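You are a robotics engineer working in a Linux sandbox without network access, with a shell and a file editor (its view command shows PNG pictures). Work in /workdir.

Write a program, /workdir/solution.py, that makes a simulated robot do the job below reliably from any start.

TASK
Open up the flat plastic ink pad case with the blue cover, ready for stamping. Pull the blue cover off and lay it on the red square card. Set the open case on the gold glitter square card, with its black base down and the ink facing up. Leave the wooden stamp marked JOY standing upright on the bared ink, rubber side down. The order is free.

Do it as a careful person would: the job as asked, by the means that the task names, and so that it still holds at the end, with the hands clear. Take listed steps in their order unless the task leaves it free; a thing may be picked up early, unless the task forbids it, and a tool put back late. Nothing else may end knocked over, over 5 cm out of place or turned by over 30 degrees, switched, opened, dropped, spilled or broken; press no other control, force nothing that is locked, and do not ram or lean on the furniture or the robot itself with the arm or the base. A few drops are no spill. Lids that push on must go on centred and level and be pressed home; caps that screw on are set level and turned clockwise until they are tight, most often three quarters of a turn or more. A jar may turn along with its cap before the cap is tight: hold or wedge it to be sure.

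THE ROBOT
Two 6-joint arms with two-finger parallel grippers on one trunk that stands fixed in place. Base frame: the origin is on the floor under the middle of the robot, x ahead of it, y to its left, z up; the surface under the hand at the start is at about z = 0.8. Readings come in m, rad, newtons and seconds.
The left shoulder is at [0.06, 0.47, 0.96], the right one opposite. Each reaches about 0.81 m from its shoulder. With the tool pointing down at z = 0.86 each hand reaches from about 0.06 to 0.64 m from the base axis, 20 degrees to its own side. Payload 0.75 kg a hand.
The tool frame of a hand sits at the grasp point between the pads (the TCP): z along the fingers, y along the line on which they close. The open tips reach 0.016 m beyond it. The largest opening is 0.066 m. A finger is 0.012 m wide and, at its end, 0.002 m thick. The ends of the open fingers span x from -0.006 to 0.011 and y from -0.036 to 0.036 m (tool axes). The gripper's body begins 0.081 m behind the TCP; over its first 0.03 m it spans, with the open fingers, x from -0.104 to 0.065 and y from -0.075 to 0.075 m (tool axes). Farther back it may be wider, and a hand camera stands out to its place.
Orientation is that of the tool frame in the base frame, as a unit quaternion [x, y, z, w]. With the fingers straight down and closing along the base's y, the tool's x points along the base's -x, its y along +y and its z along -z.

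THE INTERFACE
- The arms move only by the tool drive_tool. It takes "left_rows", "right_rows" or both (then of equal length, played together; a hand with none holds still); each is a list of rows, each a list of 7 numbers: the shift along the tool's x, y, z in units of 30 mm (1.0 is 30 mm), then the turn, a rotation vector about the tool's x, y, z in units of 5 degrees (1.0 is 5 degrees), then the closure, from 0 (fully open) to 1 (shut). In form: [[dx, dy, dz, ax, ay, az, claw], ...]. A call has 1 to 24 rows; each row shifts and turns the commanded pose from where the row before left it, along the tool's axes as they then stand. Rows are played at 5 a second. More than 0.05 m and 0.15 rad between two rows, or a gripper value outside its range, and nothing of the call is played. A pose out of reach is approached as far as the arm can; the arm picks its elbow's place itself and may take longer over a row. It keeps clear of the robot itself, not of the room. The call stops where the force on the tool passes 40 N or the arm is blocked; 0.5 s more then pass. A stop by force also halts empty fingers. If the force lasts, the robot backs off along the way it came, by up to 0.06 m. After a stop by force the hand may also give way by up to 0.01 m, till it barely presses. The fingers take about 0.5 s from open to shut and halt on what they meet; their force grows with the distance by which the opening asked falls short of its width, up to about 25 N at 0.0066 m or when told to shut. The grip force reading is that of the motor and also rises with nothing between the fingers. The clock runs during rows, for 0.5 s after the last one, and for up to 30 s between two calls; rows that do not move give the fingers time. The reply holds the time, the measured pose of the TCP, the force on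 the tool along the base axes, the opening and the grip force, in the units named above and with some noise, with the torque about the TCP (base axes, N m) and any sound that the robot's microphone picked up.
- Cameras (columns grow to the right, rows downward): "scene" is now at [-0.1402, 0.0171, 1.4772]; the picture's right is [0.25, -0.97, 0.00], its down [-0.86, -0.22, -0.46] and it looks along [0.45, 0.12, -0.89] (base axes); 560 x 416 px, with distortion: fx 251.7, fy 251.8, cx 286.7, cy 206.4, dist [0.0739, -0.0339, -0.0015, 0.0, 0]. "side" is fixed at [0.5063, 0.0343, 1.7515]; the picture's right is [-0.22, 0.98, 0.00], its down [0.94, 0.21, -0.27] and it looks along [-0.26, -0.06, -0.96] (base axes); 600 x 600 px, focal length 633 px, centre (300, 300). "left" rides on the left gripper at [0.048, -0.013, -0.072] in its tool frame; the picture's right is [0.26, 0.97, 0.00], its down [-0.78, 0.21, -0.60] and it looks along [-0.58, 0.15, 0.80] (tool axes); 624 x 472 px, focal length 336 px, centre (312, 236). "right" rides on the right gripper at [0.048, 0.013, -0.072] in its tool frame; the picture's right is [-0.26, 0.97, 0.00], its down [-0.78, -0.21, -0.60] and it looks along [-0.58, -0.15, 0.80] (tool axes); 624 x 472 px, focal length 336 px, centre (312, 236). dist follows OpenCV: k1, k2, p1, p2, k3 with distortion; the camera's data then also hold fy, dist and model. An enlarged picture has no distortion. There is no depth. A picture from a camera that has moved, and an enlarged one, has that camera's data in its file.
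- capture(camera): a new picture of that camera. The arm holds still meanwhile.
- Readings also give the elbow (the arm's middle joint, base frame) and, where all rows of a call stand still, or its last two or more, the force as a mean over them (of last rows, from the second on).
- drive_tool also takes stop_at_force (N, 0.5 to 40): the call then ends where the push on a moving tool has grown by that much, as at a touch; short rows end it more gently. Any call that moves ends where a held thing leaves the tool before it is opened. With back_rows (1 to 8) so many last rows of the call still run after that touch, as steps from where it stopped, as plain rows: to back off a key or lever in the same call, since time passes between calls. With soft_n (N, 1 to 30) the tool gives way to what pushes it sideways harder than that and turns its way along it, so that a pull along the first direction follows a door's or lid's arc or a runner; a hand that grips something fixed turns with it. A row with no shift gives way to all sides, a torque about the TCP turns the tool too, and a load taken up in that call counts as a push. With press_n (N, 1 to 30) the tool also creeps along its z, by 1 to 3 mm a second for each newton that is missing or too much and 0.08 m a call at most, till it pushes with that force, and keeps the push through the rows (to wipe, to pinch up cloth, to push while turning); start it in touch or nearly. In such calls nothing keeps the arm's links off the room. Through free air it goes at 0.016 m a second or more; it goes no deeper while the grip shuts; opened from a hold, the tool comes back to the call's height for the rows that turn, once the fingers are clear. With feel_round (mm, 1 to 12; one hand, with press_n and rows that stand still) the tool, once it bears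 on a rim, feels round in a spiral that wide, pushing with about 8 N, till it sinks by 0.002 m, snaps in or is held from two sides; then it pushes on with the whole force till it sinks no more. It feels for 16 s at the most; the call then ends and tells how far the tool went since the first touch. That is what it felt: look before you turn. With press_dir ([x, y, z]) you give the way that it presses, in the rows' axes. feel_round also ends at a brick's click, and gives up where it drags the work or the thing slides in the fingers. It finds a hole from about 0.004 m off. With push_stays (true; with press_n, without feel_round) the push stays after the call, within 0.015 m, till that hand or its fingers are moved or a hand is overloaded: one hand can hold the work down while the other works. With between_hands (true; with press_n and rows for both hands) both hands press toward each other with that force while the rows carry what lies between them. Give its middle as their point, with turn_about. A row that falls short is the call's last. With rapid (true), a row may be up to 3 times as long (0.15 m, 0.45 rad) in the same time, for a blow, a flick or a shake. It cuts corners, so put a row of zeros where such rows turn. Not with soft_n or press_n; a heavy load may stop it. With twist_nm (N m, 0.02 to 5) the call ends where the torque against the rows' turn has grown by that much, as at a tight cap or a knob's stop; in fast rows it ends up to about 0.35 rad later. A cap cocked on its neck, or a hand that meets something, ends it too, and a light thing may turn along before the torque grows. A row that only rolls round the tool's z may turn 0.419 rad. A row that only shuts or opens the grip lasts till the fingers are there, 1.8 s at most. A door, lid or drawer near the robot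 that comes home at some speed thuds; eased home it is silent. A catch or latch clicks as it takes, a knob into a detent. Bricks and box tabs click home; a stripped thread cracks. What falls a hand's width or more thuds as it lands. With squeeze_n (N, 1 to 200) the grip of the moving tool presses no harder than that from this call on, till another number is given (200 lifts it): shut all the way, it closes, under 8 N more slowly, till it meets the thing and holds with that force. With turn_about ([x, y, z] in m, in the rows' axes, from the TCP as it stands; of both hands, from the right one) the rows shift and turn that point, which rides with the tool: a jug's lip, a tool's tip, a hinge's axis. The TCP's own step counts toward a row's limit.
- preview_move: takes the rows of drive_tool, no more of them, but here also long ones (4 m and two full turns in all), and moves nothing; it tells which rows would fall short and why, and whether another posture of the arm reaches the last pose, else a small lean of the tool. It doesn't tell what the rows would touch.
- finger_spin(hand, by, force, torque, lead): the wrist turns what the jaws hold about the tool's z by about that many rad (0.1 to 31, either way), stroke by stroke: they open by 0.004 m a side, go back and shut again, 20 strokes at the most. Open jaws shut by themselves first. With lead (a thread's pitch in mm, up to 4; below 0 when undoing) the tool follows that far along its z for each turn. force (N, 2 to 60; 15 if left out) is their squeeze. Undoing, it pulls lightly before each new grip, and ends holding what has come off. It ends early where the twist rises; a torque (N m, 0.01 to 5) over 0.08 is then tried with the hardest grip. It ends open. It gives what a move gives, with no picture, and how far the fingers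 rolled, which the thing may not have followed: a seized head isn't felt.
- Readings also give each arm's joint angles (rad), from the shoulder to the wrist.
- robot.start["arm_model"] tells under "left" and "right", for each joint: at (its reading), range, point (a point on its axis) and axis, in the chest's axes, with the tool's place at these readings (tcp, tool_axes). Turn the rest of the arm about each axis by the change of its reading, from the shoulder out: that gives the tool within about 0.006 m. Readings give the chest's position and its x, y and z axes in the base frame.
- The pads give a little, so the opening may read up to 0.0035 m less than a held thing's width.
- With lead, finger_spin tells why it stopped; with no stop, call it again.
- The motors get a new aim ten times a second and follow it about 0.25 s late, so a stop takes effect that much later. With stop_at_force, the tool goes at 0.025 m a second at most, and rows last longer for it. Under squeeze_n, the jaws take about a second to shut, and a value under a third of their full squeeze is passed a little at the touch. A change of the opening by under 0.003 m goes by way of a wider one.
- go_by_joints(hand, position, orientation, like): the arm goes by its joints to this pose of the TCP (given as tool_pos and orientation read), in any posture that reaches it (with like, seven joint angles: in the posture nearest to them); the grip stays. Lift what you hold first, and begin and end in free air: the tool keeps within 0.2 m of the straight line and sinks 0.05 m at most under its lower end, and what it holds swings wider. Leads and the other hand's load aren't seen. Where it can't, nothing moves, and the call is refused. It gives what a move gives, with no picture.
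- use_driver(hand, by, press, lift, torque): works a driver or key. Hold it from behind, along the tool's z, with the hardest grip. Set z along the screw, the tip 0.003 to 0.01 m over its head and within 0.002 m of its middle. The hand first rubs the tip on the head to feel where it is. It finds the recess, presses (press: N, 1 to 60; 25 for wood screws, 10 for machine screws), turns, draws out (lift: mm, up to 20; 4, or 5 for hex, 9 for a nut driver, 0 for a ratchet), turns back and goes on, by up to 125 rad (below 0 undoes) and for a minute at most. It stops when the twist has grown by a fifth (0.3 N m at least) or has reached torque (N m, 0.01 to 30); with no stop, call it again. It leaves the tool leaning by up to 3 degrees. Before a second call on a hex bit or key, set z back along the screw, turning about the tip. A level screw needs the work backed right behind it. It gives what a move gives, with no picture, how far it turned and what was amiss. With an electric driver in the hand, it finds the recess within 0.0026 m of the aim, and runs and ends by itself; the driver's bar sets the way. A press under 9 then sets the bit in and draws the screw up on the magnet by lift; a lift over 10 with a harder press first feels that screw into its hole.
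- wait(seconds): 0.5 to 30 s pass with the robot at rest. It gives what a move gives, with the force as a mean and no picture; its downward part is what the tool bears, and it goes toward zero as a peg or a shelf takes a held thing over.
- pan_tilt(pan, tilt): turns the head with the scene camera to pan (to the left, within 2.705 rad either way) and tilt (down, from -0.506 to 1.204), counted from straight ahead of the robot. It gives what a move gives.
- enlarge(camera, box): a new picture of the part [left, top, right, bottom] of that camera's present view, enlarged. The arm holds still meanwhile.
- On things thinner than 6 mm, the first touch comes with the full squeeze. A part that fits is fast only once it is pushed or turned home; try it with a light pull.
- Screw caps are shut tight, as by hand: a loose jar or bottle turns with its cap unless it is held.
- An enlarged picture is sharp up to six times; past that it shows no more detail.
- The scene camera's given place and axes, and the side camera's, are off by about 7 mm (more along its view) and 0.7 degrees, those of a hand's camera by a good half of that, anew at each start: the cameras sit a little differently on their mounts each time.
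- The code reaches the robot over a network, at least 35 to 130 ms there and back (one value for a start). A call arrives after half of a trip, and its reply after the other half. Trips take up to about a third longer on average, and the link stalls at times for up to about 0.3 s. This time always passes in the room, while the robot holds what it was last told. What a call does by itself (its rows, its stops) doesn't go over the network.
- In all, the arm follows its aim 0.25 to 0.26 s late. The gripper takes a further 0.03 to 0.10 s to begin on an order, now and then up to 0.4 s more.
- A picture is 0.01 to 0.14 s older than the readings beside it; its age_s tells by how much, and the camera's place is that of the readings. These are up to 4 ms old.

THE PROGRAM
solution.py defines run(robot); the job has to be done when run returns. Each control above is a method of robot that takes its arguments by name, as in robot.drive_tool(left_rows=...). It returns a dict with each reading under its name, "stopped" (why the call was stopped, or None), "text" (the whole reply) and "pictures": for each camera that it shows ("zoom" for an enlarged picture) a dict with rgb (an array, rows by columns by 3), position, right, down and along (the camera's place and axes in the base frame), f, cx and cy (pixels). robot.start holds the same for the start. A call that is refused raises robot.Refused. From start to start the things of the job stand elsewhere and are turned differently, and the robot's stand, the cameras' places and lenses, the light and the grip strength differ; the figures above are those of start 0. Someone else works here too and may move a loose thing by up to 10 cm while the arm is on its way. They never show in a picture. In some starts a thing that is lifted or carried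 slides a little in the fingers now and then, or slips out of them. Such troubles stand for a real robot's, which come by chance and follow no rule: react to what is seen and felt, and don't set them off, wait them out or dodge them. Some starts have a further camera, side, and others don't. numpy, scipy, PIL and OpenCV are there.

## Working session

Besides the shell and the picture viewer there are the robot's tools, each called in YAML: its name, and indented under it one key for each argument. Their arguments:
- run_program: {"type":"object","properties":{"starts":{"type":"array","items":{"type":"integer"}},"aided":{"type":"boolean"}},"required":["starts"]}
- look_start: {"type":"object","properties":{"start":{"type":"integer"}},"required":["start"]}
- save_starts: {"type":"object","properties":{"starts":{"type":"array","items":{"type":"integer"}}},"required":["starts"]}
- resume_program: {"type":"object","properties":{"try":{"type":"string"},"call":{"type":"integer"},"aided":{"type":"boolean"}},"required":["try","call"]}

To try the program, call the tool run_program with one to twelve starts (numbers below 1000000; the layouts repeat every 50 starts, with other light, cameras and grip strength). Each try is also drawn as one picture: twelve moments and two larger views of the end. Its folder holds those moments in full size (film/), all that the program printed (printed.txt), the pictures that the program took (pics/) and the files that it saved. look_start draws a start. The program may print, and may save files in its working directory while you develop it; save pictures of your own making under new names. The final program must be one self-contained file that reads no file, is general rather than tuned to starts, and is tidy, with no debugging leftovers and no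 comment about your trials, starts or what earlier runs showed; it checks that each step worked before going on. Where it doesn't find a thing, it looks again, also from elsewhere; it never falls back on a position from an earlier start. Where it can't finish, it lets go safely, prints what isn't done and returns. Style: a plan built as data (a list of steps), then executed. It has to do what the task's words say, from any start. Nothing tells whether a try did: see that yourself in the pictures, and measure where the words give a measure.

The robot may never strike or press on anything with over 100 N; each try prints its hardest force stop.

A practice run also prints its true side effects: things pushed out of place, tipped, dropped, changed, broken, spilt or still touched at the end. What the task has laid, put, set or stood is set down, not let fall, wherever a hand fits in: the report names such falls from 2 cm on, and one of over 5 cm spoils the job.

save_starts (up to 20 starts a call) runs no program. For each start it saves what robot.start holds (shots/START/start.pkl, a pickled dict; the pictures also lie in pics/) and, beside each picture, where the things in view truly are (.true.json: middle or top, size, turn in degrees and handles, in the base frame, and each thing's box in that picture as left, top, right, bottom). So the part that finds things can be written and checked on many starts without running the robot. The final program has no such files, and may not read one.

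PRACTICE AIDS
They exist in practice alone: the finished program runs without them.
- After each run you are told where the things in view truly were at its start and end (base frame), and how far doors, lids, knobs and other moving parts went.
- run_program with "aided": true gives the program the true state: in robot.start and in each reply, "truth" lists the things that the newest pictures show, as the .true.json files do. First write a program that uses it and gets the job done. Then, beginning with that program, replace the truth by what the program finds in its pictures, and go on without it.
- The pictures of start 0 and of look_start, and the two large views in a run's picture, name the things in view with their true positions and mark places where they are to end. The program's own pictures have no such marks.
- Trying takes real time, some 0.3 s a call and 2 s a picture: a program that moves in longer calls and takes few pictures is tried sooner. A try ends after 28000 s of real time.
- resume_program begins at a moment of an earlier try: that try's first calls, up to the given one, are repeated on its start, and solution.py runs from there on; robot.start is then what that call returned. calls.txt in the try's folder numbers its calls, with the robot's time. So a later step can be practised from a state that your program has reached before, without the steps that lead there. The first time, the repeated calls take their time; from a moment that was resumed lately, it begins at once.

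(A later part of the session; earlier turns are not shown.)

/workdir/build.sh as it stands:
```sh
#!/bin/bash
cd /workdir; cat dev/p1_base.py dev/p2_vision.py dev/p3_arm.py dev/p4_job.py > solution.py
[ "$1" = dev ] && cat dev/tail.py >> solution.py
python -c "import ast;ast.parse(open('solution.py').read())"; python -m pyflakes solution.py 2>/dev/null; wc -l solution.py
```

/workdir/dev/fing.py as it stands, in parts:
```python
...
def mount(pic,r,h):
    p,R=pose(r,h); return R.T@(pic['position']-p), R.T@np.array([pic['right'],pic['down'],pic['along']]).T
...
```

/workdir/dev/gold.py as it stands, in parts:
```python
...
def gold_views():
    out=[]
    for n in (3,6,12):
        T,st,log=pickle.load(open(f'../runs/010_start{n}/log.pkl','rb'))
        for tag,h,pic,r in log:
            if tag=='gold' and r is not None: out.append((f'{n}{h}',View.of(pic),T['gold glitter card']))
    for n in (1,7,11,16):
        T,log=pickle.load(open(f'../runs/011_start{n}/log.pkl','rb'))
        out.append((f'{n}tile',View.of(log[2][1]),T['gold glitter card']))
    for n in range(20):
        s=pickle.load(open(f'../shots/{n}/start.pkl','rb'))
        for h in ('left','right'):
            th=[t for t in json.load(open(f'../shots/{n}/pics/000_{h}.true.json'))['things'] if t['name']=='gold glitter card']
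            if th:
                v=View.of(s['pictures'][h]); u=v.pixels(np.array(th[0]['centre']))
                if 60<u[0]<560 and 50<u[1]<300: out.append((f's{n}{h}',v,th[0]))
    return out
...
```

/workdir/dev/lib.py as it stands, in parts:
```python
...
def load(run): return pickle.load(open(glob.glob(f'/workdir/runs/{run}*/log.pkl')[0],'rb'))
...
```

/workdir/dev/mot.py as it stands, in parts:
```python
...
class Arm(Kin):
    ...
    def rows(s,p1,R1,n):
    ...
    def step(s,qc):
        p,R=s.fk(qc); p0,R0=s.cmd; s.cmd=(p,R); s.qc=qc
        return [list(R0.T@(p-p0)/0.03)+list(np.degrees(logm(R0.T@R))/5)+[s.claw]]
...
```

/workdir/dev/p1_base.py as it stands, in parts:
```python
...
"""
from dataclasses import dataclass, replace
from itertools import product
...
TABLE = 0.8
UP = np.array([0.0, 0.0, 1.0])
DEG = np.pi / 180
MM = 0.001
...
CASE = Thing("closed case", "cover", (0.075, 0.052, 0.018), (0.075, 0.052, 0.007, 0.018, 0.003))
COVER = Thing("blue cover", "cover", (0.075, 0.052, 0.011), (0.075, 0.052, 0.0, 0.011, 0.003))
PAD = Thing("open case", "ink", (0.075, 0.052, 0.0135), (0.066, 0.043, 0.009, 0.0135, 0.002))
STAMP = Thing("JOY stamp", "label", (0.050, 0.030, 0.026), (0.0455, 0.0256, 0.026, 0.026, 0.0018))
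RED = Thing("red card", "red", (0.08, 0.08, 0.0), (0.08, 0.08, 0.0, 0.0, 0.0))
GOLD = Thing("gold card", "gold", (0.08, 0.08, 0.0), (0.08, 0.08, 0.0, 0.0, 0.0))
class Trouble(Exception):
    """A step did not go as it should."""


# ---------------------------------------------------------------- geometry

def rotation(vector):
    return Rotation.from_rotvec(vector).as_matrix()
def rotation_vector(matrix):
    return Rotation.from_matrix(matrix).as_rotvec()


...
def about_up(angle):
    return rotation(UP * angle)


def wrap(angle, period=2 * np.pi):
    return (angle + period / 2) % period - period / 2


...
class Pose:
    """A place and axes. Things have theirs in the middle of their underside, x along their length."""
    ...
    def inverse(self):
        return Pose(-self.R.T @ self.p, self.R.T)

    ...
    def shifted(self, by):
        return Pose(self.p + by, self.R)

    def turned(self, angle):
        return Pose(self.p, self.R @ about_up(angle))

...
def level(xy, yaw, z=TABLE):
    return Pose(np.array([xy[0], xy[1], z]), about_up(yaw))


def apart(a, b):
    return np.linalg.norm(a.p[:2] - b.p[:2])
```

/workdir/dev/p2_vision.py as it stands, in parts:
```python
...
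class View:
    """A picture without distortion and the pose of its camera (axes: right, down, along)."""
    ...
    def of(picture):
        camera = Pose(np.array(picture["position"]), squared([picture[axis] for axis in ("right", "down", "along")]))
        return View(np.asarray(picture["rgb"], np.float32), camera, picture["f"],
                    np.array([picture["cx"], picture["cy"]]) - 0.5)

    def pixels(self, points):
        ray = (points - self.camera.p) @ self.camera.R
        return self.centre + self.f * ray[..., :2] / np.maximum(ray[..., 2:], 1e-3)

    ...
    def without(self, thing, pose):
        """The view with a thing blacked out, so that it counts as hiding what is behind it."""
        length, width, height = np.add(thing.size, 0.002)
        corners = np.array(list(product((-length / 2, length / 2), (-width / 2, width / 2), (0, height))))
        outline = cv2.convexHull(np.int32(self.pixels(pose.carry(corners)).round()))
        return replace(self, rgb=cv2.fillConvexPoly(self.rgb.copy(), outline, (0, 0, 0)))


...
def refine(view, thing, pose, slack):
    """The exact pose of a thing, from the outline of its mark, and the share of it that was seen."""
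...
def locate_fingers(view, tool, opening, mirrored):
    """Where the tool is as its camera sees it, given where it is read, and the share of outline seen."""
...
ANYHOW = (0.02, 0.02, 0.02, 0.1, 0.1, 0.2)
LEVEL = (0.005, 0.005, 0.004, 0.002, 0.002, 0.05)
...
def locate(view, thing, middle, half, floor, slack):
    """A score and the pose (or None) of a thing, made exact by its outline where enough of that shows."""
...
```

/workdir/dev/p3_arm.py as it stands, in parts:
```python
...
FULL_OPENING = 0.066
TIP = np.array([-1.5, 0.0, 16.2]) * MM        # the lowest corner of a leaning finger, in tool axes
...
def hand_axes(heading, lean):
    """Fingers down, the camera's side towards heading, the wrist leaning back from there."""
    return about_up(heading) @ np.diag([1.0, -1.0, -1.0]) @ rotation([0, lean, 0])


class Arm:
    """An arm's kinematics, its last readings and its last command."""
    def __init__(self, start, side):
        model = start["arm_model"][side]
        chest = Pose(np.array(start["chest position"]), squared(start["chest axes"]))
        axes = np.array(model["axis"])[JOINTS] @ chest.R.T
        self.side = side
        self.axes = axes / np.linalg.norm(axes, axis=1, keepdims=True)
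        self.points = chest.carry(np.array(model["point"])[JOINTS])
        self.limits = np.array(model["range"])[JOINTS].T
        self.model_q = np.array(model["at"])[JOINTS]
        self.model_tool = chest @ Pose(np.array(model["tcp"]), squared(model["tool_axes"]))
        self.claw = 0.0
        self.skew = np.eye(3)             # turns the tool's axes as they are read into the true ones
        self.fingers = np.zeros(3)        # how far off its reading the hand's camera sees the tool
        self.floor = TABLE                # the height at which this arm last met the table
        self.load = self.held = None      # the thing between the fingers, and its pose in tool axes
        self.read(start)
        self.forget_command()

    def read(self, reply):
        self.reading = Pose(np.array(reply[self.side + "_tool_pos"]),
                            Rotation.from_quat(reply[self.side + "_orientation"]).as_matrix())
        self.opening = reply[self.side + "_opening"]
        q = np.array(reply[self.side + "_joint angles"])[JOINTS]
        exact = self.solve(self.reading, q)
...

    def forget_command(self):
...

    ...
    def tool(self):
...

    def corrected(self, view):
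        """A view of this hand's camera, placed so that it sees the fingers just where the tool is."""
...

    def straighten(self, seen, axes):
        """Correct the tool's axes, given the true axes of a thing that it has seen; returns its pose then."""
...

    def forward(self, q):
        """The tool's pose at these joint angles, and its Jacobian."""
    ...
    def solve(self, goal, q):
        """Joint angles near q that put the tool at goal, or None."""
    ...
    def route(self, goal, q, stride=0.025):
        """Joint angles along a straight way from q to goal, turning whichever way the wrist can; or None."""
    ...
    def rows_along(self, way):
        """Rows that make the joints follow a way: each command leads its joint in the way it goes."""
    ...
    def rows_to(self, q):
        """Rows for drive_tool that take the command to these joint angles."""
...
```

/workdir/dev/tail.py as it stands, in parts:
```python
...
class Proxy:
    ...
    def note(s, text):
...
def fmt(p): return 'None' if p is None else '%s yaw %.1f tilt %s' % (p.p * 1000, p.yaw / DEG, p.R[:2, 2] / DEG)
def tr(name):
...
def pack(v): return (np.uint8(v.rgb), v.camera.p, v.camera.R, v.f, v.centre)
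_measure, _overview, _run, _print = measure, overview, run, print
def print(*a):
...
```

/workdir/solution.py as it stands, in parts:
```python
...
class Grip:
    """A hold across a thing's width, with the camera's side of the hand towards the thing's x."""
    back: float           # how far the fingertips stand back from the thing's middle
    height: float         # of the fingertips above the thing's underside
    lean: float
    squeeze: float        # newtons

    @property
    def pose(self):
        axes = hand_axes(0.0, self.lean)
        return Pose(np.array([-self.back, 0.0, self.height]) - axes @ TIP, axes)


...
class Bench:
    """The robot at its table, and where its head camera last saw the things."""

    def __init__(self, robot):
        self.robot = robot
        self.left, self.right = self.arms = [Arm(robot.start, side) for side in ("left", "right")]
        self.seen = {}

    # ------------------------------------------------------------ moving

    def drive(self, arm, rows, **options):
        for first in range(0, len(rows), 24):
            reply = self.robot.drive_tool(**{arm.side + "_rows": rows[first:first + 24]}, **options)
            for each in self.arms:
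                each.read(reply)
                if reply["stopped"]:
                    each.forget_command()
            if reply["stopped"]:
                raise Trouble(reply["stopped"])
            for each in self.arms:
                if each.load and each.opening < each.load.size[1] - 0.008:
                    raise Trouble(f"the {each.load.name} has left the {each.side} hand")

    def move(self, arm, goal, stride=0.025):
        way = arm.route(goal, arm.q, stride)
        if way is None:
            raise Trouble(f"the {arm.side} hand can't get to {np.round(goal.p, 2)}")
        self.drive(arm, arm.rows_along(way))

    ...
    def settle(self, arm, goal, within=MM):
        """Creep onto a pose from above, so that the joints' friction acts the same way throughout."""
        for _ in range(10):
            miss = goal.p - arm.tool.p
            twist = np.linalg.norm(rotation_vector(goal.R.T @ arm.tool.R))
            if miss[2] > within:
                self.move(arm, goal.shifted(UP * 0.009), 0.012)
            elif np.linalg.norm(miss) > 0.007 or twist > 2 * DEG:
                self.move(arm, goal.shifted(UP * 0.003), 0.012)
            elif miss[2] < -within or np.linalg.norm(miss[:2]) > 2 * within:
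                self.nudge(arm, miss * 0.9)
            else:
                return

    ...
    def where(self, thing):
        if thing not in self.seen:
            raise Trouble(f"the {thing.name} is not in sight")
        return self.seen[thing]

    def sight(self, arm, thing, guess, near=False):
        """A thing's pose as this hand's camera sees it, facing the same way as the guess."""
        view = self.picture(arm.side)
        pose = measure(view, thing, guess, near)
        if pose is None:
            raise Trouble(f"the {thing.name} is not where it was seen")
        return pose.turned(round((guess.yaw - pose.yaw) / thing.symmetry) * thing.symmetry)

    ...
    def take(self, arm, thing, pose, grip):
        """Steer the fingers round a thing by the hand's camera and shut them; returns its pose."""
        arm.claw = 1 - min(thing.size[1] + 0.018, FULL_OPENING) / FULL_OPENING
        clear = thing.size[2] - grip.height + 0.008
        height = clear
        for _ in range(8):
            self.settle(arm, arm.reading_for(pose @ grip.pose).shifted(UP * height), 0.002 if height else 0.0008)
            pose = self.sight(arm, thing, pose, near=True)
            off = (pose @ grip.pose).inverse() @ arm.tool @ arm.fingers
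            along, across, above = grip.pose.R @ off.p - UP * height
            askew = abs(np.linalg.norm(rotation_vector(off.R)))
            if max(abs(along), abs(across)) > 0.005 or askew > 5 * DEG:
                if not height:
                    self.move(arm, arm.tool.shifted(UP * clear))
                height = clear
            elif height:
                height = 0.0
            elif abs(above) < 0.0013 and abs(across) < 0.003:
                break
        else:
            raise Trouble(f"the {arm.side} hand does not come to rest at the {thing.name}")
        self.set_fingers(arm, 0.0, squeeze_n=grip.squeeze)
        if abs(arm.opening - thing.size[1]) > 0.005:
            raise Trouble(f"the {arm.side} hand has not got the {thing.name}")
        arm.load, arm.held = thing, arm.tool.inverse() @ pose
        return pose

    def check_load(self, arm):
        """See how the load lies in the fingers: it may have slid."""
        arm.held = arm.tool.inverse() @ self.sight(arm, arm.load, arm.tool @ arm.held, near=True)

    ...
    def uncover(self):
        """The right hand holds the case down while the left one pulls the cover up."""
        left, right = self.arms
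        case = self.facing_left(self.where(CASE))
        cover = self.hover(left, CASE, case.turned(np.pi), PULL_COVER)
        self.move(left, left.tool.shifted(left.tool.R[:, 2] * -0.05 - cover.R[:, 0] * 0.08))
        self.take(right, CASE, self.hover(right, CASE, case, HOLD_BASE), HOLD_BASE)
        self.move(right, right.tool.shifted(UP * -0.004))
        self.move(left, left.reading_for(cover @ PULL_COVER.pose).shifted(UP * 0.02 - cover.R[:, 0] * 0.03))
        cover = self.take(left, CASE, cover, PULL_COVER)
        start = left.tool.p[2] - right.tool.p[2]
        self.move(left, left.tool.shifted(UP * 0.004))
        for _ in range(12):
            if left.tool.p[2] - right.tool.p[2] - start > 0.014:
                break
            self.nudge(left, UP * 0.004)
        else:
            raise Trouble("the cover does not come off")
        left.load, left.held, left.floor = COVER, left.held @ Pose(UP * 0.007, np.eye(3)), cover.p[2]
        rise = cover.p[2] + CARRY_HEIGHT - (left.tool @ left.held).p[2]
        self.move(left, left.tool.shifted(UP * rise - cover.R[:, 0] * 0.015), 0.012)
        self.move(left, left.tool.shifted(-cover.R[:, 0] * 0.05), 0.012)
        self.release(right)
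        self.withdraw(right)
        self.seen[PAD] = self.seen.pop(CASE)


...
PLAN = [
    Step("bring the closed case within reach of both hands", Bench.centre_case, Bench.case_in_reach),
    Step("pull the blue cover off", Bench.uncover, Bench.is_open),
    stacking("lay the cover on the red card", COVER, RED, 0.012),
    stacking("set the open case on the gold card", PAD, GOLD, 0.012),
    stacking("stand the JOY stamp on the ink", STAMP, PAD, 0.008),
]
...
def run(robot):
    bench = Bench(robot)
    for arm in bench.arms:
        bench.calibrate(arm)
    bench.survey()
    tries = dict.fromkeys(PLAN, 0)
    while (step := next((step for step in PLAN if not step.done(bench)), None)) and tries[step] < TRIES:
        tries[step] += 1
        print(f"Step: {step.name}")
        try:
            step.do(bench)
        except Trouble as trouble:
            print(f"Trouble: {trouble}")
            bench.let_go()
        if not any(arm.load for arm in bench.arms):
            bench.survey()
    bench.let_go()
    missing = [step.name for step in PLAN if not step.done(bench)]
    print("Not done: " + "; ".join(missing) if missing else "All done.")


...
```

```bash
cd /workdir; cat > dev/p4_job.py <<'E'


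# ---------------------------------------------------------------- handling

@dataclass(frozen=True)
class Grip:
    """A hold across a thing's width, with the camera's side of the hand towards the thing's x."""
    back: float           # how far the fingertips stand back from the thing's middle
    height: float         # of the fingertips above the thing's underside
    lean: float
    squeeze: float        # newtons

    @property
    def pose(self):
        axes = hand_axes(0.0, self.lean)
        return Pose(np.array([-self.back, 0.0, self.height]) - axes @ TIP, axes)


# The holding fingers can't help pinching the cover too, so they squeeze lightly.
HOLD_BASE = Grip(0.009, 0.0015, 33 * DEG, 6.5)
PULL_COVER = Grip(0.017, 0.0105, 35 * DEG, 25.0)
CARRY_GRIPS = {thing: [Grip(0.002, height, lean * DEG, 18.0) for lean in (20, 32)]
               for thing, height in {CASE: 0.003, COVER: 0.003, PAD: 0.002, STAMP: 0.013}.items()}
CARRY_HEIGHT = 0.035      # of a load's underside: just over the tallest thing on its way
LOOK_HEIGHT = 0.07        # of the fingertips at a first look
OVERSHOOT = 0.045         # a load this far past its target lets the hand's camera see the target's rear
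PARKS = {"left": Pose(np.array([0.39, 0.33, 1.03]), hand_axes(-90 * DEG, 30 * DEG)),
         "right": Pose(np.array([0.39, -0.33, 1.03]), hand_axes(90 * DEG, 30 * DEG))}
TILES = [(0.39, y) for y in (-0.27, 0.03, 0.33)]
SPARE_SPOTS = [level(xy, 90 * DEG) for xy in product(np.arange(0.30, 0.41, 0.02), np.arange(-0.08, 0.13, 0.02))]


def ahead(pose, distance):
    return pose.shifted(pose.R[:, 0] * distance)


def at_height(pose, z):
    return level(pose.p, pose.yaw, z)


class Bench:
    """The robot at its table, and where its head camera last saw the things."""

    def __init__(self, robot):
        self.robot = robot
        self.left, self.right = self.arms = [Arm(robot.start, side) for side in ("left", "right")]
        self.seen = {}
        self.base = None                  # where the open case was last
        self.bias = np.zeros(3)           # from the head camera's places to the hands'

    # ------------------------------------------------------------ moving

    def drive(self, arm, rows, **options):
        for first in range(0, len(rows), 24):
            reply = self.robot.drive_tool(**{arm.side + "_rows": rows[first:first + 24]}, **options)
            troubles = [reply["stopped"]] if reply["stopped"] else []
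            for each in self.arms:
                each.read(reply)
                if reply["stopped"]:
                    each.forget_command()
                if each.load and each.opening < each.load.size[1] - 0.008:
                    troubles.append(f"the {each.load.name} has left the {each.side} hand")
                    each.load = None
            if troubles:
                raise Trouble("; ".join(troubles))

    def move(self, arm, goal, stride=0.025):
        way = arm.route(goal, arm.q, stride)
        if way is None:
            raise Trouble(f"the {arm.side} hand can't get to {np.round(goal.p, 2)}")
        self.drive(arm, arm.rows_along(way))

    def nudge(self, arm, shift):
        jacobian = arm.forward(arm.aim_q)[1]
        self.drive(arm, arm.rows_to(arm.aim_q + np.linalg.solve(jacobian, np.r_[shift, 0, 0, 0])))

    def settle(self, arm, goal, within):
        """Creep onto a pose from above, so that the joints' friction acts the same way throughout."""
        for _ in range(8):
            miss = goal.p - arm.tool.p
            twist = np.linalg.norm(rotation_vector(goal.R.T @ arm.tool.R))
            if miss[2] > within:
                self.move(arm, goal.shifted(UP * 0.009), 0.012)
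            elif np.linalg.norm(miss) > 0.007 or twist > 2 * DEG:
                self.move(arm, goal.shifted(UP * 0.003), 0.012)
            elif miss[2] < -within or np.linalg.norm(miss[:2]) > 2 * within:
                self.nudge(arm, miss * 0.9)
            else:
                return

    def touch_down(self, arm, deepest):
        """Lower the hand in small steps till it stops following: friction swamps the force readings."""
        heights = [arm.tool.p[2]]
        self.move(arm, arm.tool.shifted(UP * -0.004))
        while heights[0] - arm.tool.p[2] < deepest:
            self.nudge(arm, UP * -0.0025)
            heights.append(arm.tool.p[2])
            if len(heights) > 2 and heights[-3] - heights[-1] < 0.0024:
                return

    def set_fingers(self, arm, opening, **options):
        arm.claw = 1 - min(opening / FULL_OPENING, 1)
        self.drive(arm, [[0.0] * 6 + [arm.claw]] * 3, **options)

    def release(self, arm):
        width, arm.load = arm.load.size[1] if arm.load else FULL_OPENING, None
        self.set_fingers(arm, width + 0.018)

    def withdraw(self, arm):
        """Take the empty hand up and back from where it worked, and park it."""
        if arm.claw == 1:
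            self.release(arm)
        if arm.tool.p[2] < TABLE + 0.1:
            self.move(arm, arm.tool.shifted(UP * 0.035 - arm.tool.R[:, 2] * 0.04), 0.015)
        arm.claw = 0.0
        if np.linalg.norm(arm.tool.p - PARKS[arm.side].p) > 0.03:
            self.move(arm, PARKS[arm.side], 0.03)

    def let_go(self):
        """Set down whatever is held, best where it came from, and park both hands."""
        for arm in sorted(self.arms, key=lambda arm: (arm.load is not None, arm is self.right)):
            with suppress(Trouble):
                if arm.load and arm.origin:
                    self.put(arm, arm.origin)
            with suppress(Trouble):
                if arm.load:
                    self.touch_down(arm, 0.07)
            for _ in range(2):
                with suppress(Trouble):
                    self.withdraw(arm)

    # ------------------------------------------------------------ looking

    def picture(self, camera):
        return View.of(self.robot.capture(camera=camera)["pictures"][camera])

    def calibrate(self, arm):
        """Park a hand, and find its fingers in its own camera, which sits a little askew on its mount."""
        looks = [(self.picture(arm.side), arm.tool)]
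        self.withdraw(arm)
        looks.append((self.picture(arm.side), arm.tool))
        fits = [(tool, *locate_fingers(view, tool, arm.opening, arm is self.right)) for view, tool in looks]
        offsets = [(tool.inverse() @ fit).p for tool, fit, share in fits if share > 0.7]
        if offsets:
            arm.fingers = np.mean(offsets, axis=0)

    def head_views(self, tiles, pan, tilt):
        self.robot.pan_tilt(pan=pan, tilt=tilt)
        whole, views = self.picture("scene"), []
        for x, y in tiles:
            corners = whole.pixels(np.array(list(product((x - 0.2, x + 0.2), (y - 0.2, y + 0.2), [TABLE]))))
            box = np.r_[corners.min(axis=0), corners.max(axis=0)].astype(int).tolist()
            views.append((View.of(self.robot.enlarge(camera="scene", box=box)["pictures"]["zoom"]), (x, y), 0.18))
        return views

    def survey(self):
        self.seen = overview(self.head_views(TILES, 0.0, 0.9), self.base)
        self.base = self.seen.get(PAD, self.base)

    def where(self, thing):
        if thing not in self.seen:
            raise Trouble(f"the {thing.name} is not in sight")
        return self.seen[thing].shifted(self.bias)

    def sight(self, arm, thing, guess, slack=ANYHOW, near=False):
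        """A thing's pose as this hand's camera sees it, facing the same way as the guess."""
        view = arm.corrected(self.picture(arm.side))
        if arm.load not in (None, thing):
            view = view.without(arm.load, arm.tool @ arm.held)
        pose, share = refine(view, thing, guess, slack) if near else (None, 0.0)
        if share < 0.7:
            pose = locate(view, thing, guess.p, 0.12, guess.p[2], slack)[1]
        if pose is None:
            raise Trouble(f"the {arm.side} hand does not see the {thing.name}")
        return pose.turned(round((guess.yaw - pose.yaw) / thing.symmetry) * thing.symmetry)

    def sight_resting(self, arm, thing, guess, near=False):
        """The same for a thing at rest, which also shows how the arm's readings are off."""
        pose, noted = self.sight(arm, thing, guess, near=near), self.seen[thing]
        unmoved = apart(pose, noted) < 0.045 and not near
        turn = wrap(noted.yaw - pose.yaw, thing.symmetry) if unmoved else 0.0
        pose = arm.straighten(pose, about_up(pose.yaw + turn))
        arm.floor = pose.p[2] - (noted.p[2] - TABLE)
        if unmoved:
            self.bias = (pose.p - noted.p) * (1, 1, 0)
        return pose

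    # ------------------------------------------------------------ gripping and placing

    def hover(self, arm, thing, pose, grip):
        """Take a first look at a thing from above its grip."""
        self.move(arm, (pose @ grip.pose).shifted(UP * (LOOK_HEIGHT - grip.height)))
        return self.sight_resting(arm, thing, pose)

    def take(self, arm, thing, pose, grip):
        """Steer the fingers round a thing by the hand's camera and shut them; returns the thing's pose."""
        arm.claw = 1 - min((thing.size[1] + 0.018) / FULL_OPENING, 1)
        clear = height = thing.size[2] - grip.height + 0.008
        for _ in range(8):
            self.settle(arm, (pose @ grip.pose).shifted(UP * height), 0.002 if height else 0.0008)
            pose = self.sight_resting(arm, thing, pose, near=True)
            hand = pose.inverse() @ arm.tool
            along, across, above = np.abs(hand.p - grip.pose.p - UP * height)
            if max(along, across) > 0.005 or np.linalg.norm(rotation_vector(grip.pose.R.T @ hand.R)) > 5 * DEG:
                self.move(arm, arm.tool.shifted(UP * (clear - height + 0.003)))
                height = clear
            elif height:
                height = 0.0
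            elif above < 0.0015 and across < 0.0035:
                break
        else:
            raise Trouble(f"the {arm.side} hand does not come to rest at the {thing.name}")
        self.set_fingers(arm, 0.0, squeeze_n=grip.squeeze)
        if abs(arm.opening - thing.size[1]) > 0.005:
            raise Trouble(f"the {arm.side} hand has not got the {thing.name}")
        arm.load, arm.held, arm.origin = thing, arm.tool.inverse() @ pose, None
        return pose

    def check_load(self, arm):
        """See how the load lies in the fingers: it may have slid."""
        arm.held = arm.tool.inverse() @ self.sight(arm, arm.load, arm.tool @ arm.held, near=True)

    def lift(self, arm):
        self.move(arm, arm.tool.shifted(UP * (arm.floor + CARRY_HEIGHT + 0.002 - (arm.tool @ arm.held).p[2])), 0.012)
        self.check_load(arm)

    def carry(self, arm, pose):
        self.move(arm, at_height(pose, arm.floor + CARRY_HEIGHT) @ arm.held.inverse(), 0.018)

    def aim_at(self, arm, target, pose):
        """Carry the load just past its target, which it would else hide, and measure the target there."""
        for _ in range(4):
            self.carry(arm, ahead(pose, OVERSHOOT))
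            guess, pose = pose, self.sight(arm, target, at_height(pose, arm.floor), LEVEL)
            if apart(pose, guess) < 0.008:
                return at_height(pose, arm.floor + target.size[2])
        raise Trouble(f"the {target.name} can't be made out behind the {arm.load.name}")

    def put(self, arm, pose):
        """Carry the load to a pose, lower it till it rests and let it go."""
        self.carry(arm, pose)
        self.check_load(arm)
        self.settle(arm, pose.shifted(UP * 0.006) @ arm.held.inverse(), MM)
        self.touch_down(arm, 0.025)
        self.release(arm)

    def fetch(self, thing, ends):
        """Have a thing in the hand that best brings it to one of these ends; returns that arm and end."""
        def cost(arm, start, hold, end, first):
            stations = first + [ahead(end, OVERSHOOT), end]
            return arm.strain([station @ hold for station in stations]) + 0.2 * abs(wrap(end.yaw - start.yaw))

        options = [(cost(arm, arm.tool @ arm.held, arm.held.inverse(), end, []), arm, None, None, end)
                   for arm in self.arms if arm.load is thing for end in ends]
        if not options:
            starts = [self.where(thing).turned(turn) for turn in (0, np.pi)]
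            options = [(cost(arm, start, grip.pose, end, [start]), arm, start, grip, end)
                       for arm, start, grip, end in product(self.arms, starts, CARRY_GRIPS[thing], ends)]
        strain, arm, start, grip, end = min(options, key=lambda option: option[0])
        if strain == np.inf:
            raise OutOfReach(f"no hand gets the {thing.name} to its place")
        if grip:
            arm.origin = self.take(arm, thing, self.hover(arm, thing, start, grip), grip)
            self.lift(arm)
        return arm, end

    def bring_to_middle(self, thing):
        """Set a thing down on a free spot that both hands reach."""
        def drawback(spot):
            crowding = sum(max(0.0, 0.11 - apart(spot, self.where(other))) for other in self.seen if other is not thing)
            return 10 * crowding + apart(spot, level((0.36, 0.03), 0))

        spot = next((spot for spot in sorted(SPARE_SPOTS, key=drawback) if self.strain_of_opening(spot) < 1.4), None)
        if spot is None:
            raise Trouble("there is no spot that both hands reach")
        arm, end = self.fetch(thing, [spot, spot.turned(np.pi)])
        self.put(arm, at_height(end, arm.floor))
        self.withdraw(arm)

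    def stack(self, thing, target):
        """Set a thing on the middle of another, edges in line."""
        ends = [self.where(target).turned(turn) for turn in np.arange(0, 6, target.symmetry)]
        try:
            arm, end = self.fetch(thing, ends)
        except OutOfReach:
            return self.bring_to_middle(thing)
        self.put(arm, self.aim_at(arm, target, end))
        self.withdraw(arm)

    def rests_on(self, thing, target, within):
        return thing in self.seen and target in self.seen and apart(self.seen[thing], self.seen[target]) < within

    # ------------------------------------------------------------ opening the case

    def strain_of_opening(self, case):
        case = facing_left(case)
        return max(self.right.strain([case @ HOLD_BASE.pose]),
                   self.left.strain([case.turned(np.pi) @ PULL_COVER.pose]))

    def is_open(self):
        return CASE not in self.seen and (PAD in self.seen or self.base is not None)

    def case_in_reach(self):
        return self.is_open() or CASE in self.seen and self.strain_of_opening(self.where(CASE)) < 1.6

    def uncover(self):
        """The right hand holds the case down while the left one pulls the cover up."""
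        left, right = self.arms
        case = self.hover(left, CASE, facing_left(self.where(CASE)).turned(np.pi), PULL_COVER)
        self.move(left, ahead(case, -0.1).shifted(UP * 0.09) @ PULL_COVER.pose)
        self.take(right, CASE, self.hover(right, CASE, facing_left(self.where(CASE)), HOLD_BASE), HOLD_BASE)
        self.touch_down(right, 0.005)
        self.move(left, ahead(case, -0.03).shifted(UP * 0.02) @ PULL_COVER.pose)
        case = self.take(left, CASE, case, PULL_COVER)
        gap = left.tool.p[2] - right.tool.p[2]
        self.move(left, left.tool.shifted(UP * 0.004))
        for _ in range(12):
            if left.tool.p[2] - right.tool.p[2] > gap + 0.014:
                break
            self.nudge(left, UP * 0.004)
        else:
            raise Trouble("the cover does not come off")
        self.base = self.seen[PAD] = self.seen.pop(CASE)
        left.load, left.held = COVER, left.held @ Pose(UP * CASE.mark[2], np.eye(3))
        self.carry(left, ahead(case, -0.015))
        left.origin = ahead(case, -0.09)
        self.carry(left, left.origin)
        self.withdraw(right)
        self.check_load(left)


def facing_left(pose):
    return pose if np.sin(pose.yaw) > 0 else pose.turned(np.pi)


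# ---------------------------------------------------------------- the plan

@dataclass(frozen=True)
class Step:
    name: str
    do: Callable
    done: Callable


def stacking(name, thing, target, within):
    return Step(name, lambda bench: bench.stack(thing, target), lambda bench: bench.rests_on(thing, target, within))


PLAN = [
    Step("bring the closed case within reach of both hands",
         lambda bench: bench.bring_to_middle(CASE), Bench.case_in_reach),
    Step("pull the blue cover off", Bench.uncover, Bench.is_open),
    stacking("lay the cover on the red card", COVER, RED, within=0.012),
    stacking("set the open case on the gold card", PAD, GOLD, within=0.012),
    stacking("stand the JOY stamp on the ink", STAMP, PAD, within=0.008),
]
TRIES = 3


def run(robot):
    bench = Bench(robot)
    for arm in bench.arms:
        bench.calibrate(arm)
    bench.survey()
    tries = dict.fromkeys(PLAN, 0)
    while (step := next((step for step in PLAN if not step.done(bench)), None)) and tries[step] < TRIES:
        tries[step] += 1
        print(f"Step: {step.name}")
        try:
            step.do(bench)
        except Trouble as trouble:
            print(f"Trouble: {trouble}")
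            bench.let_go()
        if not any(arm.load for arm in bench.arms):
            bench.survey()
    bench.let_go()
    missing = [step.name for step in PLAN if not step.done(bench)]
    print("Not done: " + "; ".join(missing) if missing else "All done.")
E
python - <<'E'
p='/workdir/dev/p1_base.py'; s=open(p).read()
s=s.replace("from dataclasses import","from contextlib import suppress\nfrom dataclasses import")
s=s.replace('''    """A step did not go as it should."""
''','''    """A step did not go as it should."""


class OutOfReach(Trouble):
    """No single hand can both take a thing and set it down where it belongs."""
''')
open(p,'w').write(s)
p='/workdir/dev/p3_arm.py'; s=open(p).read()
s=s.replace('''        self.read(start)
        self.forget''','''        self.origin = None                # where the load can be put back
        self.read(start)
        self.forget''')
open(p,'w').write(s)
p='/workdir/dev/tail.py'; s=open(p).read()
a=s.index('_measure, _overview')
s=s[:a]+'''_sight, _overview, _run, _print, _picture = Bench.sight, overview, run, print, Bench.picture
def print(*a):
    _print(*a); PX.note(' '.join(map(str, a)))
def picture(self, cam):
    self.lastview = _picture(self, cam); return self.lastview
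def sight(self, arm, thing, guess, *a, **k):
    p = None
    try:
        p = _sight(self, arm, thing, guess, *a, **k); return p
    finally:
        v = arm.corrected(self.lastview); h = arm.load and arm.tool @ arm.held
        PX.log.append(('hand', PX.n, pack(v), thing.name, (guess.p, guess.R), (a, k, arm.load and (arm.load.name, h.p, h.R)), p and (p.p, p.R), dict(PX.truth)))
        PX.note('SEE %s %s %s | off %s | true %s' % (arm.side[0], thing.name, fmt(p), p and (p.p - guess.p) * 1000, tr(thing.name)))
Bench.sight, Bench.picture = sight, picture
def overview(views, *a):
    s = _overview(views, *a)
    PX.log.append(('head', PX.n, [(pack(v), m, h) for v, m, h in views], {t.name: (p.p, p.R) for t, p in s.items()}, dict(PX.truth)))
    for t, p in s.items(): PX.note('HEAD %s %s | true %s' % (t.name, fmt(p), tr(t.name)))
    return s
def run(robot):
    global PX
    PX = Proxy(robot)
    try: _run(PX)
    finally:
        pickle.dump(PX.log, open('log.pkl', 'wb'))
        T = PX.truth
        if T:
            for a, b in (('blue ink pad lid', 'red square card'), ('blue ink pad', 'gold glitter card'), ('joy stamp', 'blue ink pad')):
                if a in T and b in T: print('RESULT', a, np.round((np.array(T[a]['centre']) - T[b]['centre']) * 1000), 'yaw %.0f' % (wrap((T[a]['yaw'] - T[b]['yaw']) * DEG, np.pi / 2) / DEG), 'tilt', T[a]['tilt'])
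'''
open(p,'w').write(s)
E
./build.sh dev
```

```text
985 solution.py
```

run_program:
  starts: [1,6]
  aided: true

```text
start 1: the program ran to its end; ended at 472 s after 280 calls; force stops 0; side effects: none; picture: runs/014_start1/film.png
truly, at the start (base frame, m): blue ink pad middle [0.42, 0.07, 0.807], turned -90.0 degrees; red square card middle [0.367, 0.188, 0.8], turned 31.0 degrees; gold glitter card middle [0.389, -0.075, 0.8], turned 138.0 degrees; joy stamp middle [0.291, -0.108, 0.813], turned 112.0 degrees; blue ink pad lid middle [0.42, 0.07, 0.812], turned -90.0 degrees; small acrylic block middle [0.562, 0.042, 0.809], turned -75.0 degrees; medium silver snowflake middle [0.577, 0.052, 0.804], turned -88.0 degrees; teal sparkle pen middle [0.477, -0.315, 0.806], turned 92.0 degrees; glue nozzle middle [0.617, 0.062, 0.816], turned -5.0 degrees; silver sparkle pen middle [0.514, -0.318, 0.806], turned 95.0 degrees; fine-tip glue bottle middle [0.614, 0.022, 0.816], turned -5.0 degrees; small silver snowflake middle [0.619, 0.083, 0.804], turned -67.0 degrees; white card panel middle [0.618, 0.045, 0.804], turned -129.0 degrees; grid paper pad middle [0.624, 0.039, 0.802], turned -90.0 degrees; teal pen cap middle [0.479, -0.37, 0.806], turned 92.0 degrees; large acrylic block middle [0.505, 0.325, 0.806], turned -82.0 degrees
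truly, at the end (base frame, m): blue ink pad middle [0.241, 0.041, 0.807], turned -77.0 degrees; red square card middle [0.369, 0.186, 0.8], turned 31.0 degrees; gold glitter card middle [0.389, -0.075, 0.8], turned 138.0 degrees; joy stamp middle [0.291, -0.108, 0.813], turned 112.0 degrees; large acrylic block middle [0.505, 0.325, 0.806], turned -82.0 degrees; blue ink pad lid middle [0.375, 0.183, 0.806], turned -58.0 degrees; white background card middle [0.52, 0.45, 0.8], turned -94.0 degrees; cream note card middle [0.605, 0.325, 0.8], turned -87.0 degrees; ink blending tool middle [0.625, 0.435, 0.832], turned -90.0 degrees; teal pen cap middle [0.479, -0.37, 0.806], turned 92.0 degrees; teal sparkle pen middle [0.477, -0.315, 0.806], turned 92.0 degrees; silver pen cap middle [0.519, -0.374, 0.806], turned 95.0 degrees; silver sparkle pen middle [0.514, -0.318, 0.806], turned 95.0 degrees; die press crank middle [0.597, -0.595, 0.926], turned to 0.0 degrees (shut 0.0, open 1440.0); gold pen cap middle [0.558, -0.377, 0.806], turned 98.0 degrees; gold sparkle pen middle [0.551, -0.322, 0.806], turned 98.0 degrees
truly, parts that move: die press crank turns from 0 (shut) to 1440 (open) degrees: 0 at the start, 0 to 0 on the way, 0 at the end
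Step: bring the closed case within reach of both hands
Step: pull the blue cover off
Step: lay the cover on the red card
Step: set the open case on the gold card
Trouble: the right hand can't get to [0.2 0.1 0.8]
Step: set the open case on the gold card
Trouble: the right hand does not come to rest at the open case
Step: set the open case on the gold card
Trouble: the right hand does not come to rest at the open case
Not done: set the open case on the gold card; stand the JOY stamp on the ink
RESULT blue ink pad lid [ 6. -3.  6.] yaw 1 tilt 0
RESULT blue ink pad [-148.  116.    7.] yaw -35 tilt 0
RESULT joy stamp [  50. -149.    6.] yaw 9 tilt 0

start 6: the program ran to its end; ended at 275 s after 251 calls; force stops 1, the hardest at 53 N; side effects: none; picture: runs/014_start6/film.png
truly, at the start (base frame, m): blue ink pad middle [0.42, 0.07, 0.807], turned -90.0 degrees; red square card middle [0.385, 0.193, 0.8], turned -109.0 degrees; gold glitter card middle [0.295, -0.109, 0.8], turned -54.0 degrees; joy stamp middle [0.307, -0.222, 0.813], turned 103.0 degrees; teal sparkle pen middle [0.477, -0.315, 0.806], turned 92.0 degrees; teal pen cap middle [0.479, -0.37, 0.806], turned 92.0 degrees; silver sparkle pen middle [0.514, -0.318, 0.806], turned 95.0 degrees; blue ink pad lid middle [0.42, 0.07, 0.812], turned -90.0 degrees; silver pen cap middle [0.519, -0.374, 0.806], turned 95.0 degrees; gold sparkle pen middle [0.551, -0.322, 0.806], turned 98.0 degrees; gold pen cap middle [0.558, -0.377, 0.806], turned 98.0 degrees; medium snowflake die middle [0.495, -0.475, 0.8], turned -90.0 degrees; wax picker middle [0.585, -0.297, 0.804], turned -3.0 degrees; small acrylic block middle [0.562, 0.042, 0.809], turned -75.0 degrees; medium silver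 snowflake middle [0.577, 0.052, 0.804], turned -88.0 degrees; die press crank middle [0.597, -0.595, 0.926], turned to 0.0 degrees (shut 0.0, open 1440.0)
truly, at the end (base frame, m): blue ink pad middle [0.356, 0.023, 0.807], turned -90.0 degrees; red square card middle [0.385, 0.193, 0.8], turned -109.0 degrees; gold glitter card middle [0.295, -0.109, 0.8], turned -54.0 degrees; joy stamp middle [0.307, -0.222, 0.813], turned 103.0 degrees; teal sparkle pen middle [0.477, -0.315, 0.806], turned 92.0 degrees; teal pen cap middle [0.479, -0.37, 0.806], turned 92.0 degrees; silver sparkle pen middle [0.514, -0.318, 0.806], turned 95.0 degrees; large acrylic block middle [0.505, 0.325, 0.806], turned -82.0 degrees; silver pen cap middle [0.519, -0.374, 0.806], turned 95.0 degrees; blue ink pad lid middle [0.389, 0.188, 0.806], turned -109.0 degrees; gold sparkle pen middle [0.551, -0.322, 0.806], turned 98.0 degrees; gold pen cap middle [0.558, -0.377, 0.806], turned 98.0 degrees; medium snowflake die middle [0.495, -0.475, 0.8], turned -90.0 degrees; white background card middle [0.52, 0.45, 0.8], turned -94.0 degrees; wax picker middle [0.585, -0.297, 0.804], turned -3.0 degrees; red stopper pin middle [0.548, -0.195, 0.802], turned -165.0 degrees
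truly, parts that move: die press crank turns from 0 (shut) to 1440 (open) degrees: 0 at the start, 0 to 0 on the way, 0 at the end
Step: bring the closed case within reach of both hands
Step: pull the blue cover off
Step: lay the cover on the red card
Step: set the open case on the gold card
Trouble: stopped in row 1 (right hand): the force on the tool passed its limit at 53 N (the readings are from after the stop); the commanded pose is now the measured one
Step: set the open case on the gold card
Trouble: the right hand does not come to rest at the open case
Step: set the open case on the gold card
Trouble: the right hand does not come to rest at the open case
Not done: set the open case on the gold card; stand the JOY stamp on the ink
RESULT blue ink pad lid [ 4. -5.  6.] yaw 0 tilt 0
RESULT blue ink pad [ 61. 132.   7.] yaw -36 tilt 0
RESULT joy stamp [ -49. -245.    6.] yaw 13 tilt 0
```

```bash
cd /workdir; grep -n "Step" runs/014_start6/trace.txt | head; awk '/Step: lay/{f=1} f' runs/014_start6/trace.txt | head -62 | cut -c1-150; awk '/Step: set/{f=1} f' runs/014_start1/trace.txt | grep SEE | head -8 | cut -c1-150; ls runs/014_start6/pics | grep right.png | tr '\n' ' '
```

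```text
7: 11 Step: bring the closed case within reach of both hands
37: 41 Step: pull the blue cover off
73: 76 Step: lay the cover on the red card
93: 95 Step: set the open case on the gold card
136:114 Step: set the open case on the gold card
211:187 Step: set the open case on the gold card
 76 Step: lay the cover on the red card
 77   l  6 rows -> [380.3 175.  853.7] op 51.2 F [-14.    5.8   2.3] | other z 1032.8 op 65.6 
 78 SEE l red card [388.7 194.2 800.4] yaw -109.0 tilt [-0.  0.] | off [ 0.1 -0.1  0.4] | true [385, 193, 800] y-109 t0
 79   l  3 rows -> [395.1 217.1 855.2] op 51.2 F [13.  -5.2 -7.5] | other z 1033.2 op 65.6 
 80 SEE l blue cover [386.5 193.6 837.6] yaw -109.1 tilt [-0.5  1.4] | off [0.2 0.6 0.1] | true [383, 192, 843] y-109 t1
 81   l  3 rows -> [394.3 215.  829. ] op 51.2 F [-12.1   6.3   4.2] | other z 1033.5 op 65.6 
 82   l  1 rows -> [395.6 215.3 824.2] op 51.2 F [-11.4   4.4   4.1] | other z 1033.7 op 65.6 
 83   l  1 rows -> [398.6 216.9 823.6] op 51.2 F [-13.4   3.4   4. ] | other z 1033.9 op 65.6 
 84   l  1 rows -> [399.8 214.8 820.4] op 51.2 F [0.8 0.4 4.3] | other z 1034.0 op 65.6 
 85   l  1 rows -> [400.8 214.5 820.8] op 51.2 F [1.1 0.  5.3] | other z 1034.1 op 65.6 
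 86   l  1 rows -> [400.9 214.2 818.5] op 51.2 F [-1.1  1.7  8.1] | other z 1034.2 op 65.6 
 87   l  1 rows -> [401.1 213.8 818.4] op 51.2 F [-2.5  3.4  9.7] | other z 1034.4 op 65.6 
 88   l  3 rows -> [400.9 214.5 815.4] op 65.9 F [-2.   0.8  5.7] | other z 1034.6 op 65.6 
 89   l  5 rows -> [407.2 237.5 882.4] op 65.9 F [-3.8 -0.4 -9.3] | other z 1034.9 op 65.6 
 90   l  6 rows -> [ 388.2  330.9 1032.4] op 65.9 F [-0.5 -0.8 -9.4] | other z 1035.1 op 65.6 
 95 HEAD red card [384.5 191.1 800. ] yaw 70.6 tilt [-0. -0.] | true [385, 193, 800] y-109 t0
 95 HEAD gold card [ 293. -112.  800.] yaw 36.0 tilt [0. 0.] | true [295, -109, 800] y-54 t0
 95 HEAD open case [357.1  19.7 800. ] yaw 89.6 tilt [ 0. -0.] | true [356, 23, 807] y-90 t0
 95 HEAD blue cover [389.6 185.  800. ] yaw 70.8 tilt [ 0. -0.] | true [389, 188, 806] y-109 t0
 95 HEAD JOY stamp [ 304.2 -225.9  800. ] yaw 101.4 tilt [-0.  0.] | true [307, -222, 813] y103 t0
 95 Step: set the open case on the gold card
 96   r 16 rows -> [360.1  11.7 881.8] op 65.6 F [-10.8 -13.1   1.4] | other z 1036.6 op 65.9 
 97 SEE r open case [358.7  24.1 800.3] yaw 89.4 tilt [-2.1 -0.5] | off [-2.2  1.   0.3] | true [356, 23, 807] y-90 t0
 98   r  4 rows -> [356.1  12.5 836.1] op 65.6 F [2.8 2.  5.5] | other z 1036.8 op 65.9 
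 99 SEE r open case [359.3  23.3 800.6] yaw 89.3 tilt [-1.8  0.8] | off [ 3.6 -0.1  0.3] | true [356, 23, 807] y-90 t0
100   r  2 rows -> [359.   12.8 821.7] op 65.9 F [ 2.9 -2.4 13.7] | other z 1037.0 op 65.9 
101   r  1 rows -> [359.8  13.3 821.9] op 65.9 F [ -2.3 -10.6  17.7] | other z 1037.1 op 65.9 
102   r  1 rows -> [360.4  14.5 821.8] op 65.9 F [ -4.8 -18.8  25.2] | other z 1037.3 op 65.9 
103   r  1 rows -> [360.8  15.1 821.6] op 65.9 F [  2.7 -10.8  24.9] | other z 1037.3 op 65.9 
104   r  1 rows -> [360.8  14.7 821.5] op 65.9 F [ -0.1 -16.   26.5] | other z 1037.5 op 65.9 
105   r  1 rows -> [360.8  14.6 821.6] op 65.9 F [  3.9 -13.6  30.2] | other z 1037.5 op 65.9 
106   r  1 rows -> [360.8  14.6 821.6] op 65.9 F [  3.3 -18.4  35.3] | other z 1037.6 op 65.9 
107   r  1 rows -> [360.6  14.1 822.3] op 65.6 F [-6.1 -6.9  2. ] | other z 1037.8 op 65.9 t: 135.8
left_tool_pos: [0.389, 0.3328, 1.0378]
left_orientation: [0.694, -0.666, 0.207, 0.178]
left_contact_force: [-0.1, -0.1, 1.1]
left_moment: [0.14, 0.02, 0.02]
left_opening: 0.0659
left_gripper_force: 0.1
left_joint angles: [0.103, -0.112, 0.0, 1.873, 0.564, 1.304, 1.581]
left_elbow: [0.0859, 0.467, 1.265]
right_tool_pos: [0.3606, 0.0141, 0.8223]
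right_orientation: [0.664, 0.679, 0.252, -0.186]
right_contact_force: [-6.1, -6.9, 2.0]
right_moment: [0.17, -0.05, -0.14]
right_opening: 0.0656
right_gripper_force: 0.7
right_joint angles: [0.911, 0.635, 0.0, 1.593, 0.747, 0.45, 1.854]
right_elbow: [0.1989, -0.291, 1.1659]
right joints allow a turn about the tool's z of: [1.222, -4.887]
chest position: [-0.0001, -0.0, 0.96]
chest axes: [[1.0, 0.0001, 0.0001], [-0.0001, 1.0, 0.0], [-0.0001, 0.0, 1.0]]
head pan, tilt: [-0.002, 0.901]
stops so far: 1, the hardest at 53 N
stopped in row 1 (right hand): the force on the tool passed its limit at 53 N (the readings are from after the stop); the commanded pose is now the me
107 Trouble: stopped in row 1 (right hand): the force on the tool passed its limit at 53 N (the readings are from after the stop); the commanded pose 
108   r  5 rows -> [358.8  -8.8 889.8] op 65.6 F [10.1 13.3 -6.1] | other z 1037.8 op 65.9 
109   r 12 rows -> [ 387.8 -331.2 1030.4] op 65.6 F [ 1.3  0.  -8. ] | other z 1037.8 op 65.9 
114 HEAD red card [384.5 191.  800. ] yaw 70.6 tilt [-0. -0.] | true [385, 193, 800] y-109 t0
114 HEAD gold card [ 293. -112.  800.] yaw 36.0 tilt [0. 0.] | true [295, -109, 800] y-54 t0
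114 HEAD open case [357.1  19.7 800. ] yaw 89.6 tilt [ 0. -0.] | true [356, 23, 807] y-90 t0
114 HEAD blue cover [390.7 188.2 800. ] yaw 70.8 tilt [ 0. -0.] | true [389, 188, 806] y-109 t0
110 SEE r open case [334.6  49.6 798.5] yaw 90.3 tilt [-2.9  0.2] | off [-0.8  0.7 -1.5] | true [338, 48, 807] y-91 t0
113 SEE r open case [229.3  54.  798.6] yaw 14.0 tilt [0. 0.] | off [-101.    4.    0.] | true [241, 41, 807] y-77 t0
123 SEE r open case [233.5  42.6 797.4] yaw 103.5 tilt [-0.8 -0.6] | off [ 1.9  1.8 -2.6] | true [241, 41, 807] y-77 t0
126 SEE r open case [237.3  41.4 799. ] yaw 103.4 tilt [7.9 1.3] | off [ 5.  -0.2  1.7] | true [241, 41, 807] y-77 t0
131 SEE r open case [241.9  43.2 800.6] yaw 103.4 tilt [-4.9 -2.2] | off [0.  0.9 0.6] | true [241, 41, 807] y-77 t0
134 SEE r open case [239.7  41.2 799.9] yaw 103.4 tilt [-1.4  0.2] | off [ 0.9 -0.5 -0.9] | true [241, 41, 807] y-77 t0
143 SEE r open case [240.   42.  799.7] yaw 103.4 tilt [0.5 0.4] | off [ 1.2  0.6 -0.2] | true [241, 41, 807] y-77 t0
152 SEE r open case [240.   42.  799.8] yaw 103.3 tilt [0.2 0.1] | off [-0.1 -0.1  0. ] | true [241, 41, 807] y-77 t0
000_right.png 004_right.png 007_right.png 054_right.png 056_right.png 059_right.png 114_right.png 116_right.png 136_right.png 142_right.png 147_right.png 156_right.png 166_right.png 176_right.png 185_right.png 195_right.png 205_right.png 215_right.png 218_right.png 222_right.png 225_right.png 235_right.png 244_right.png 254_right.png 263_right.png 273_right.png 
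```

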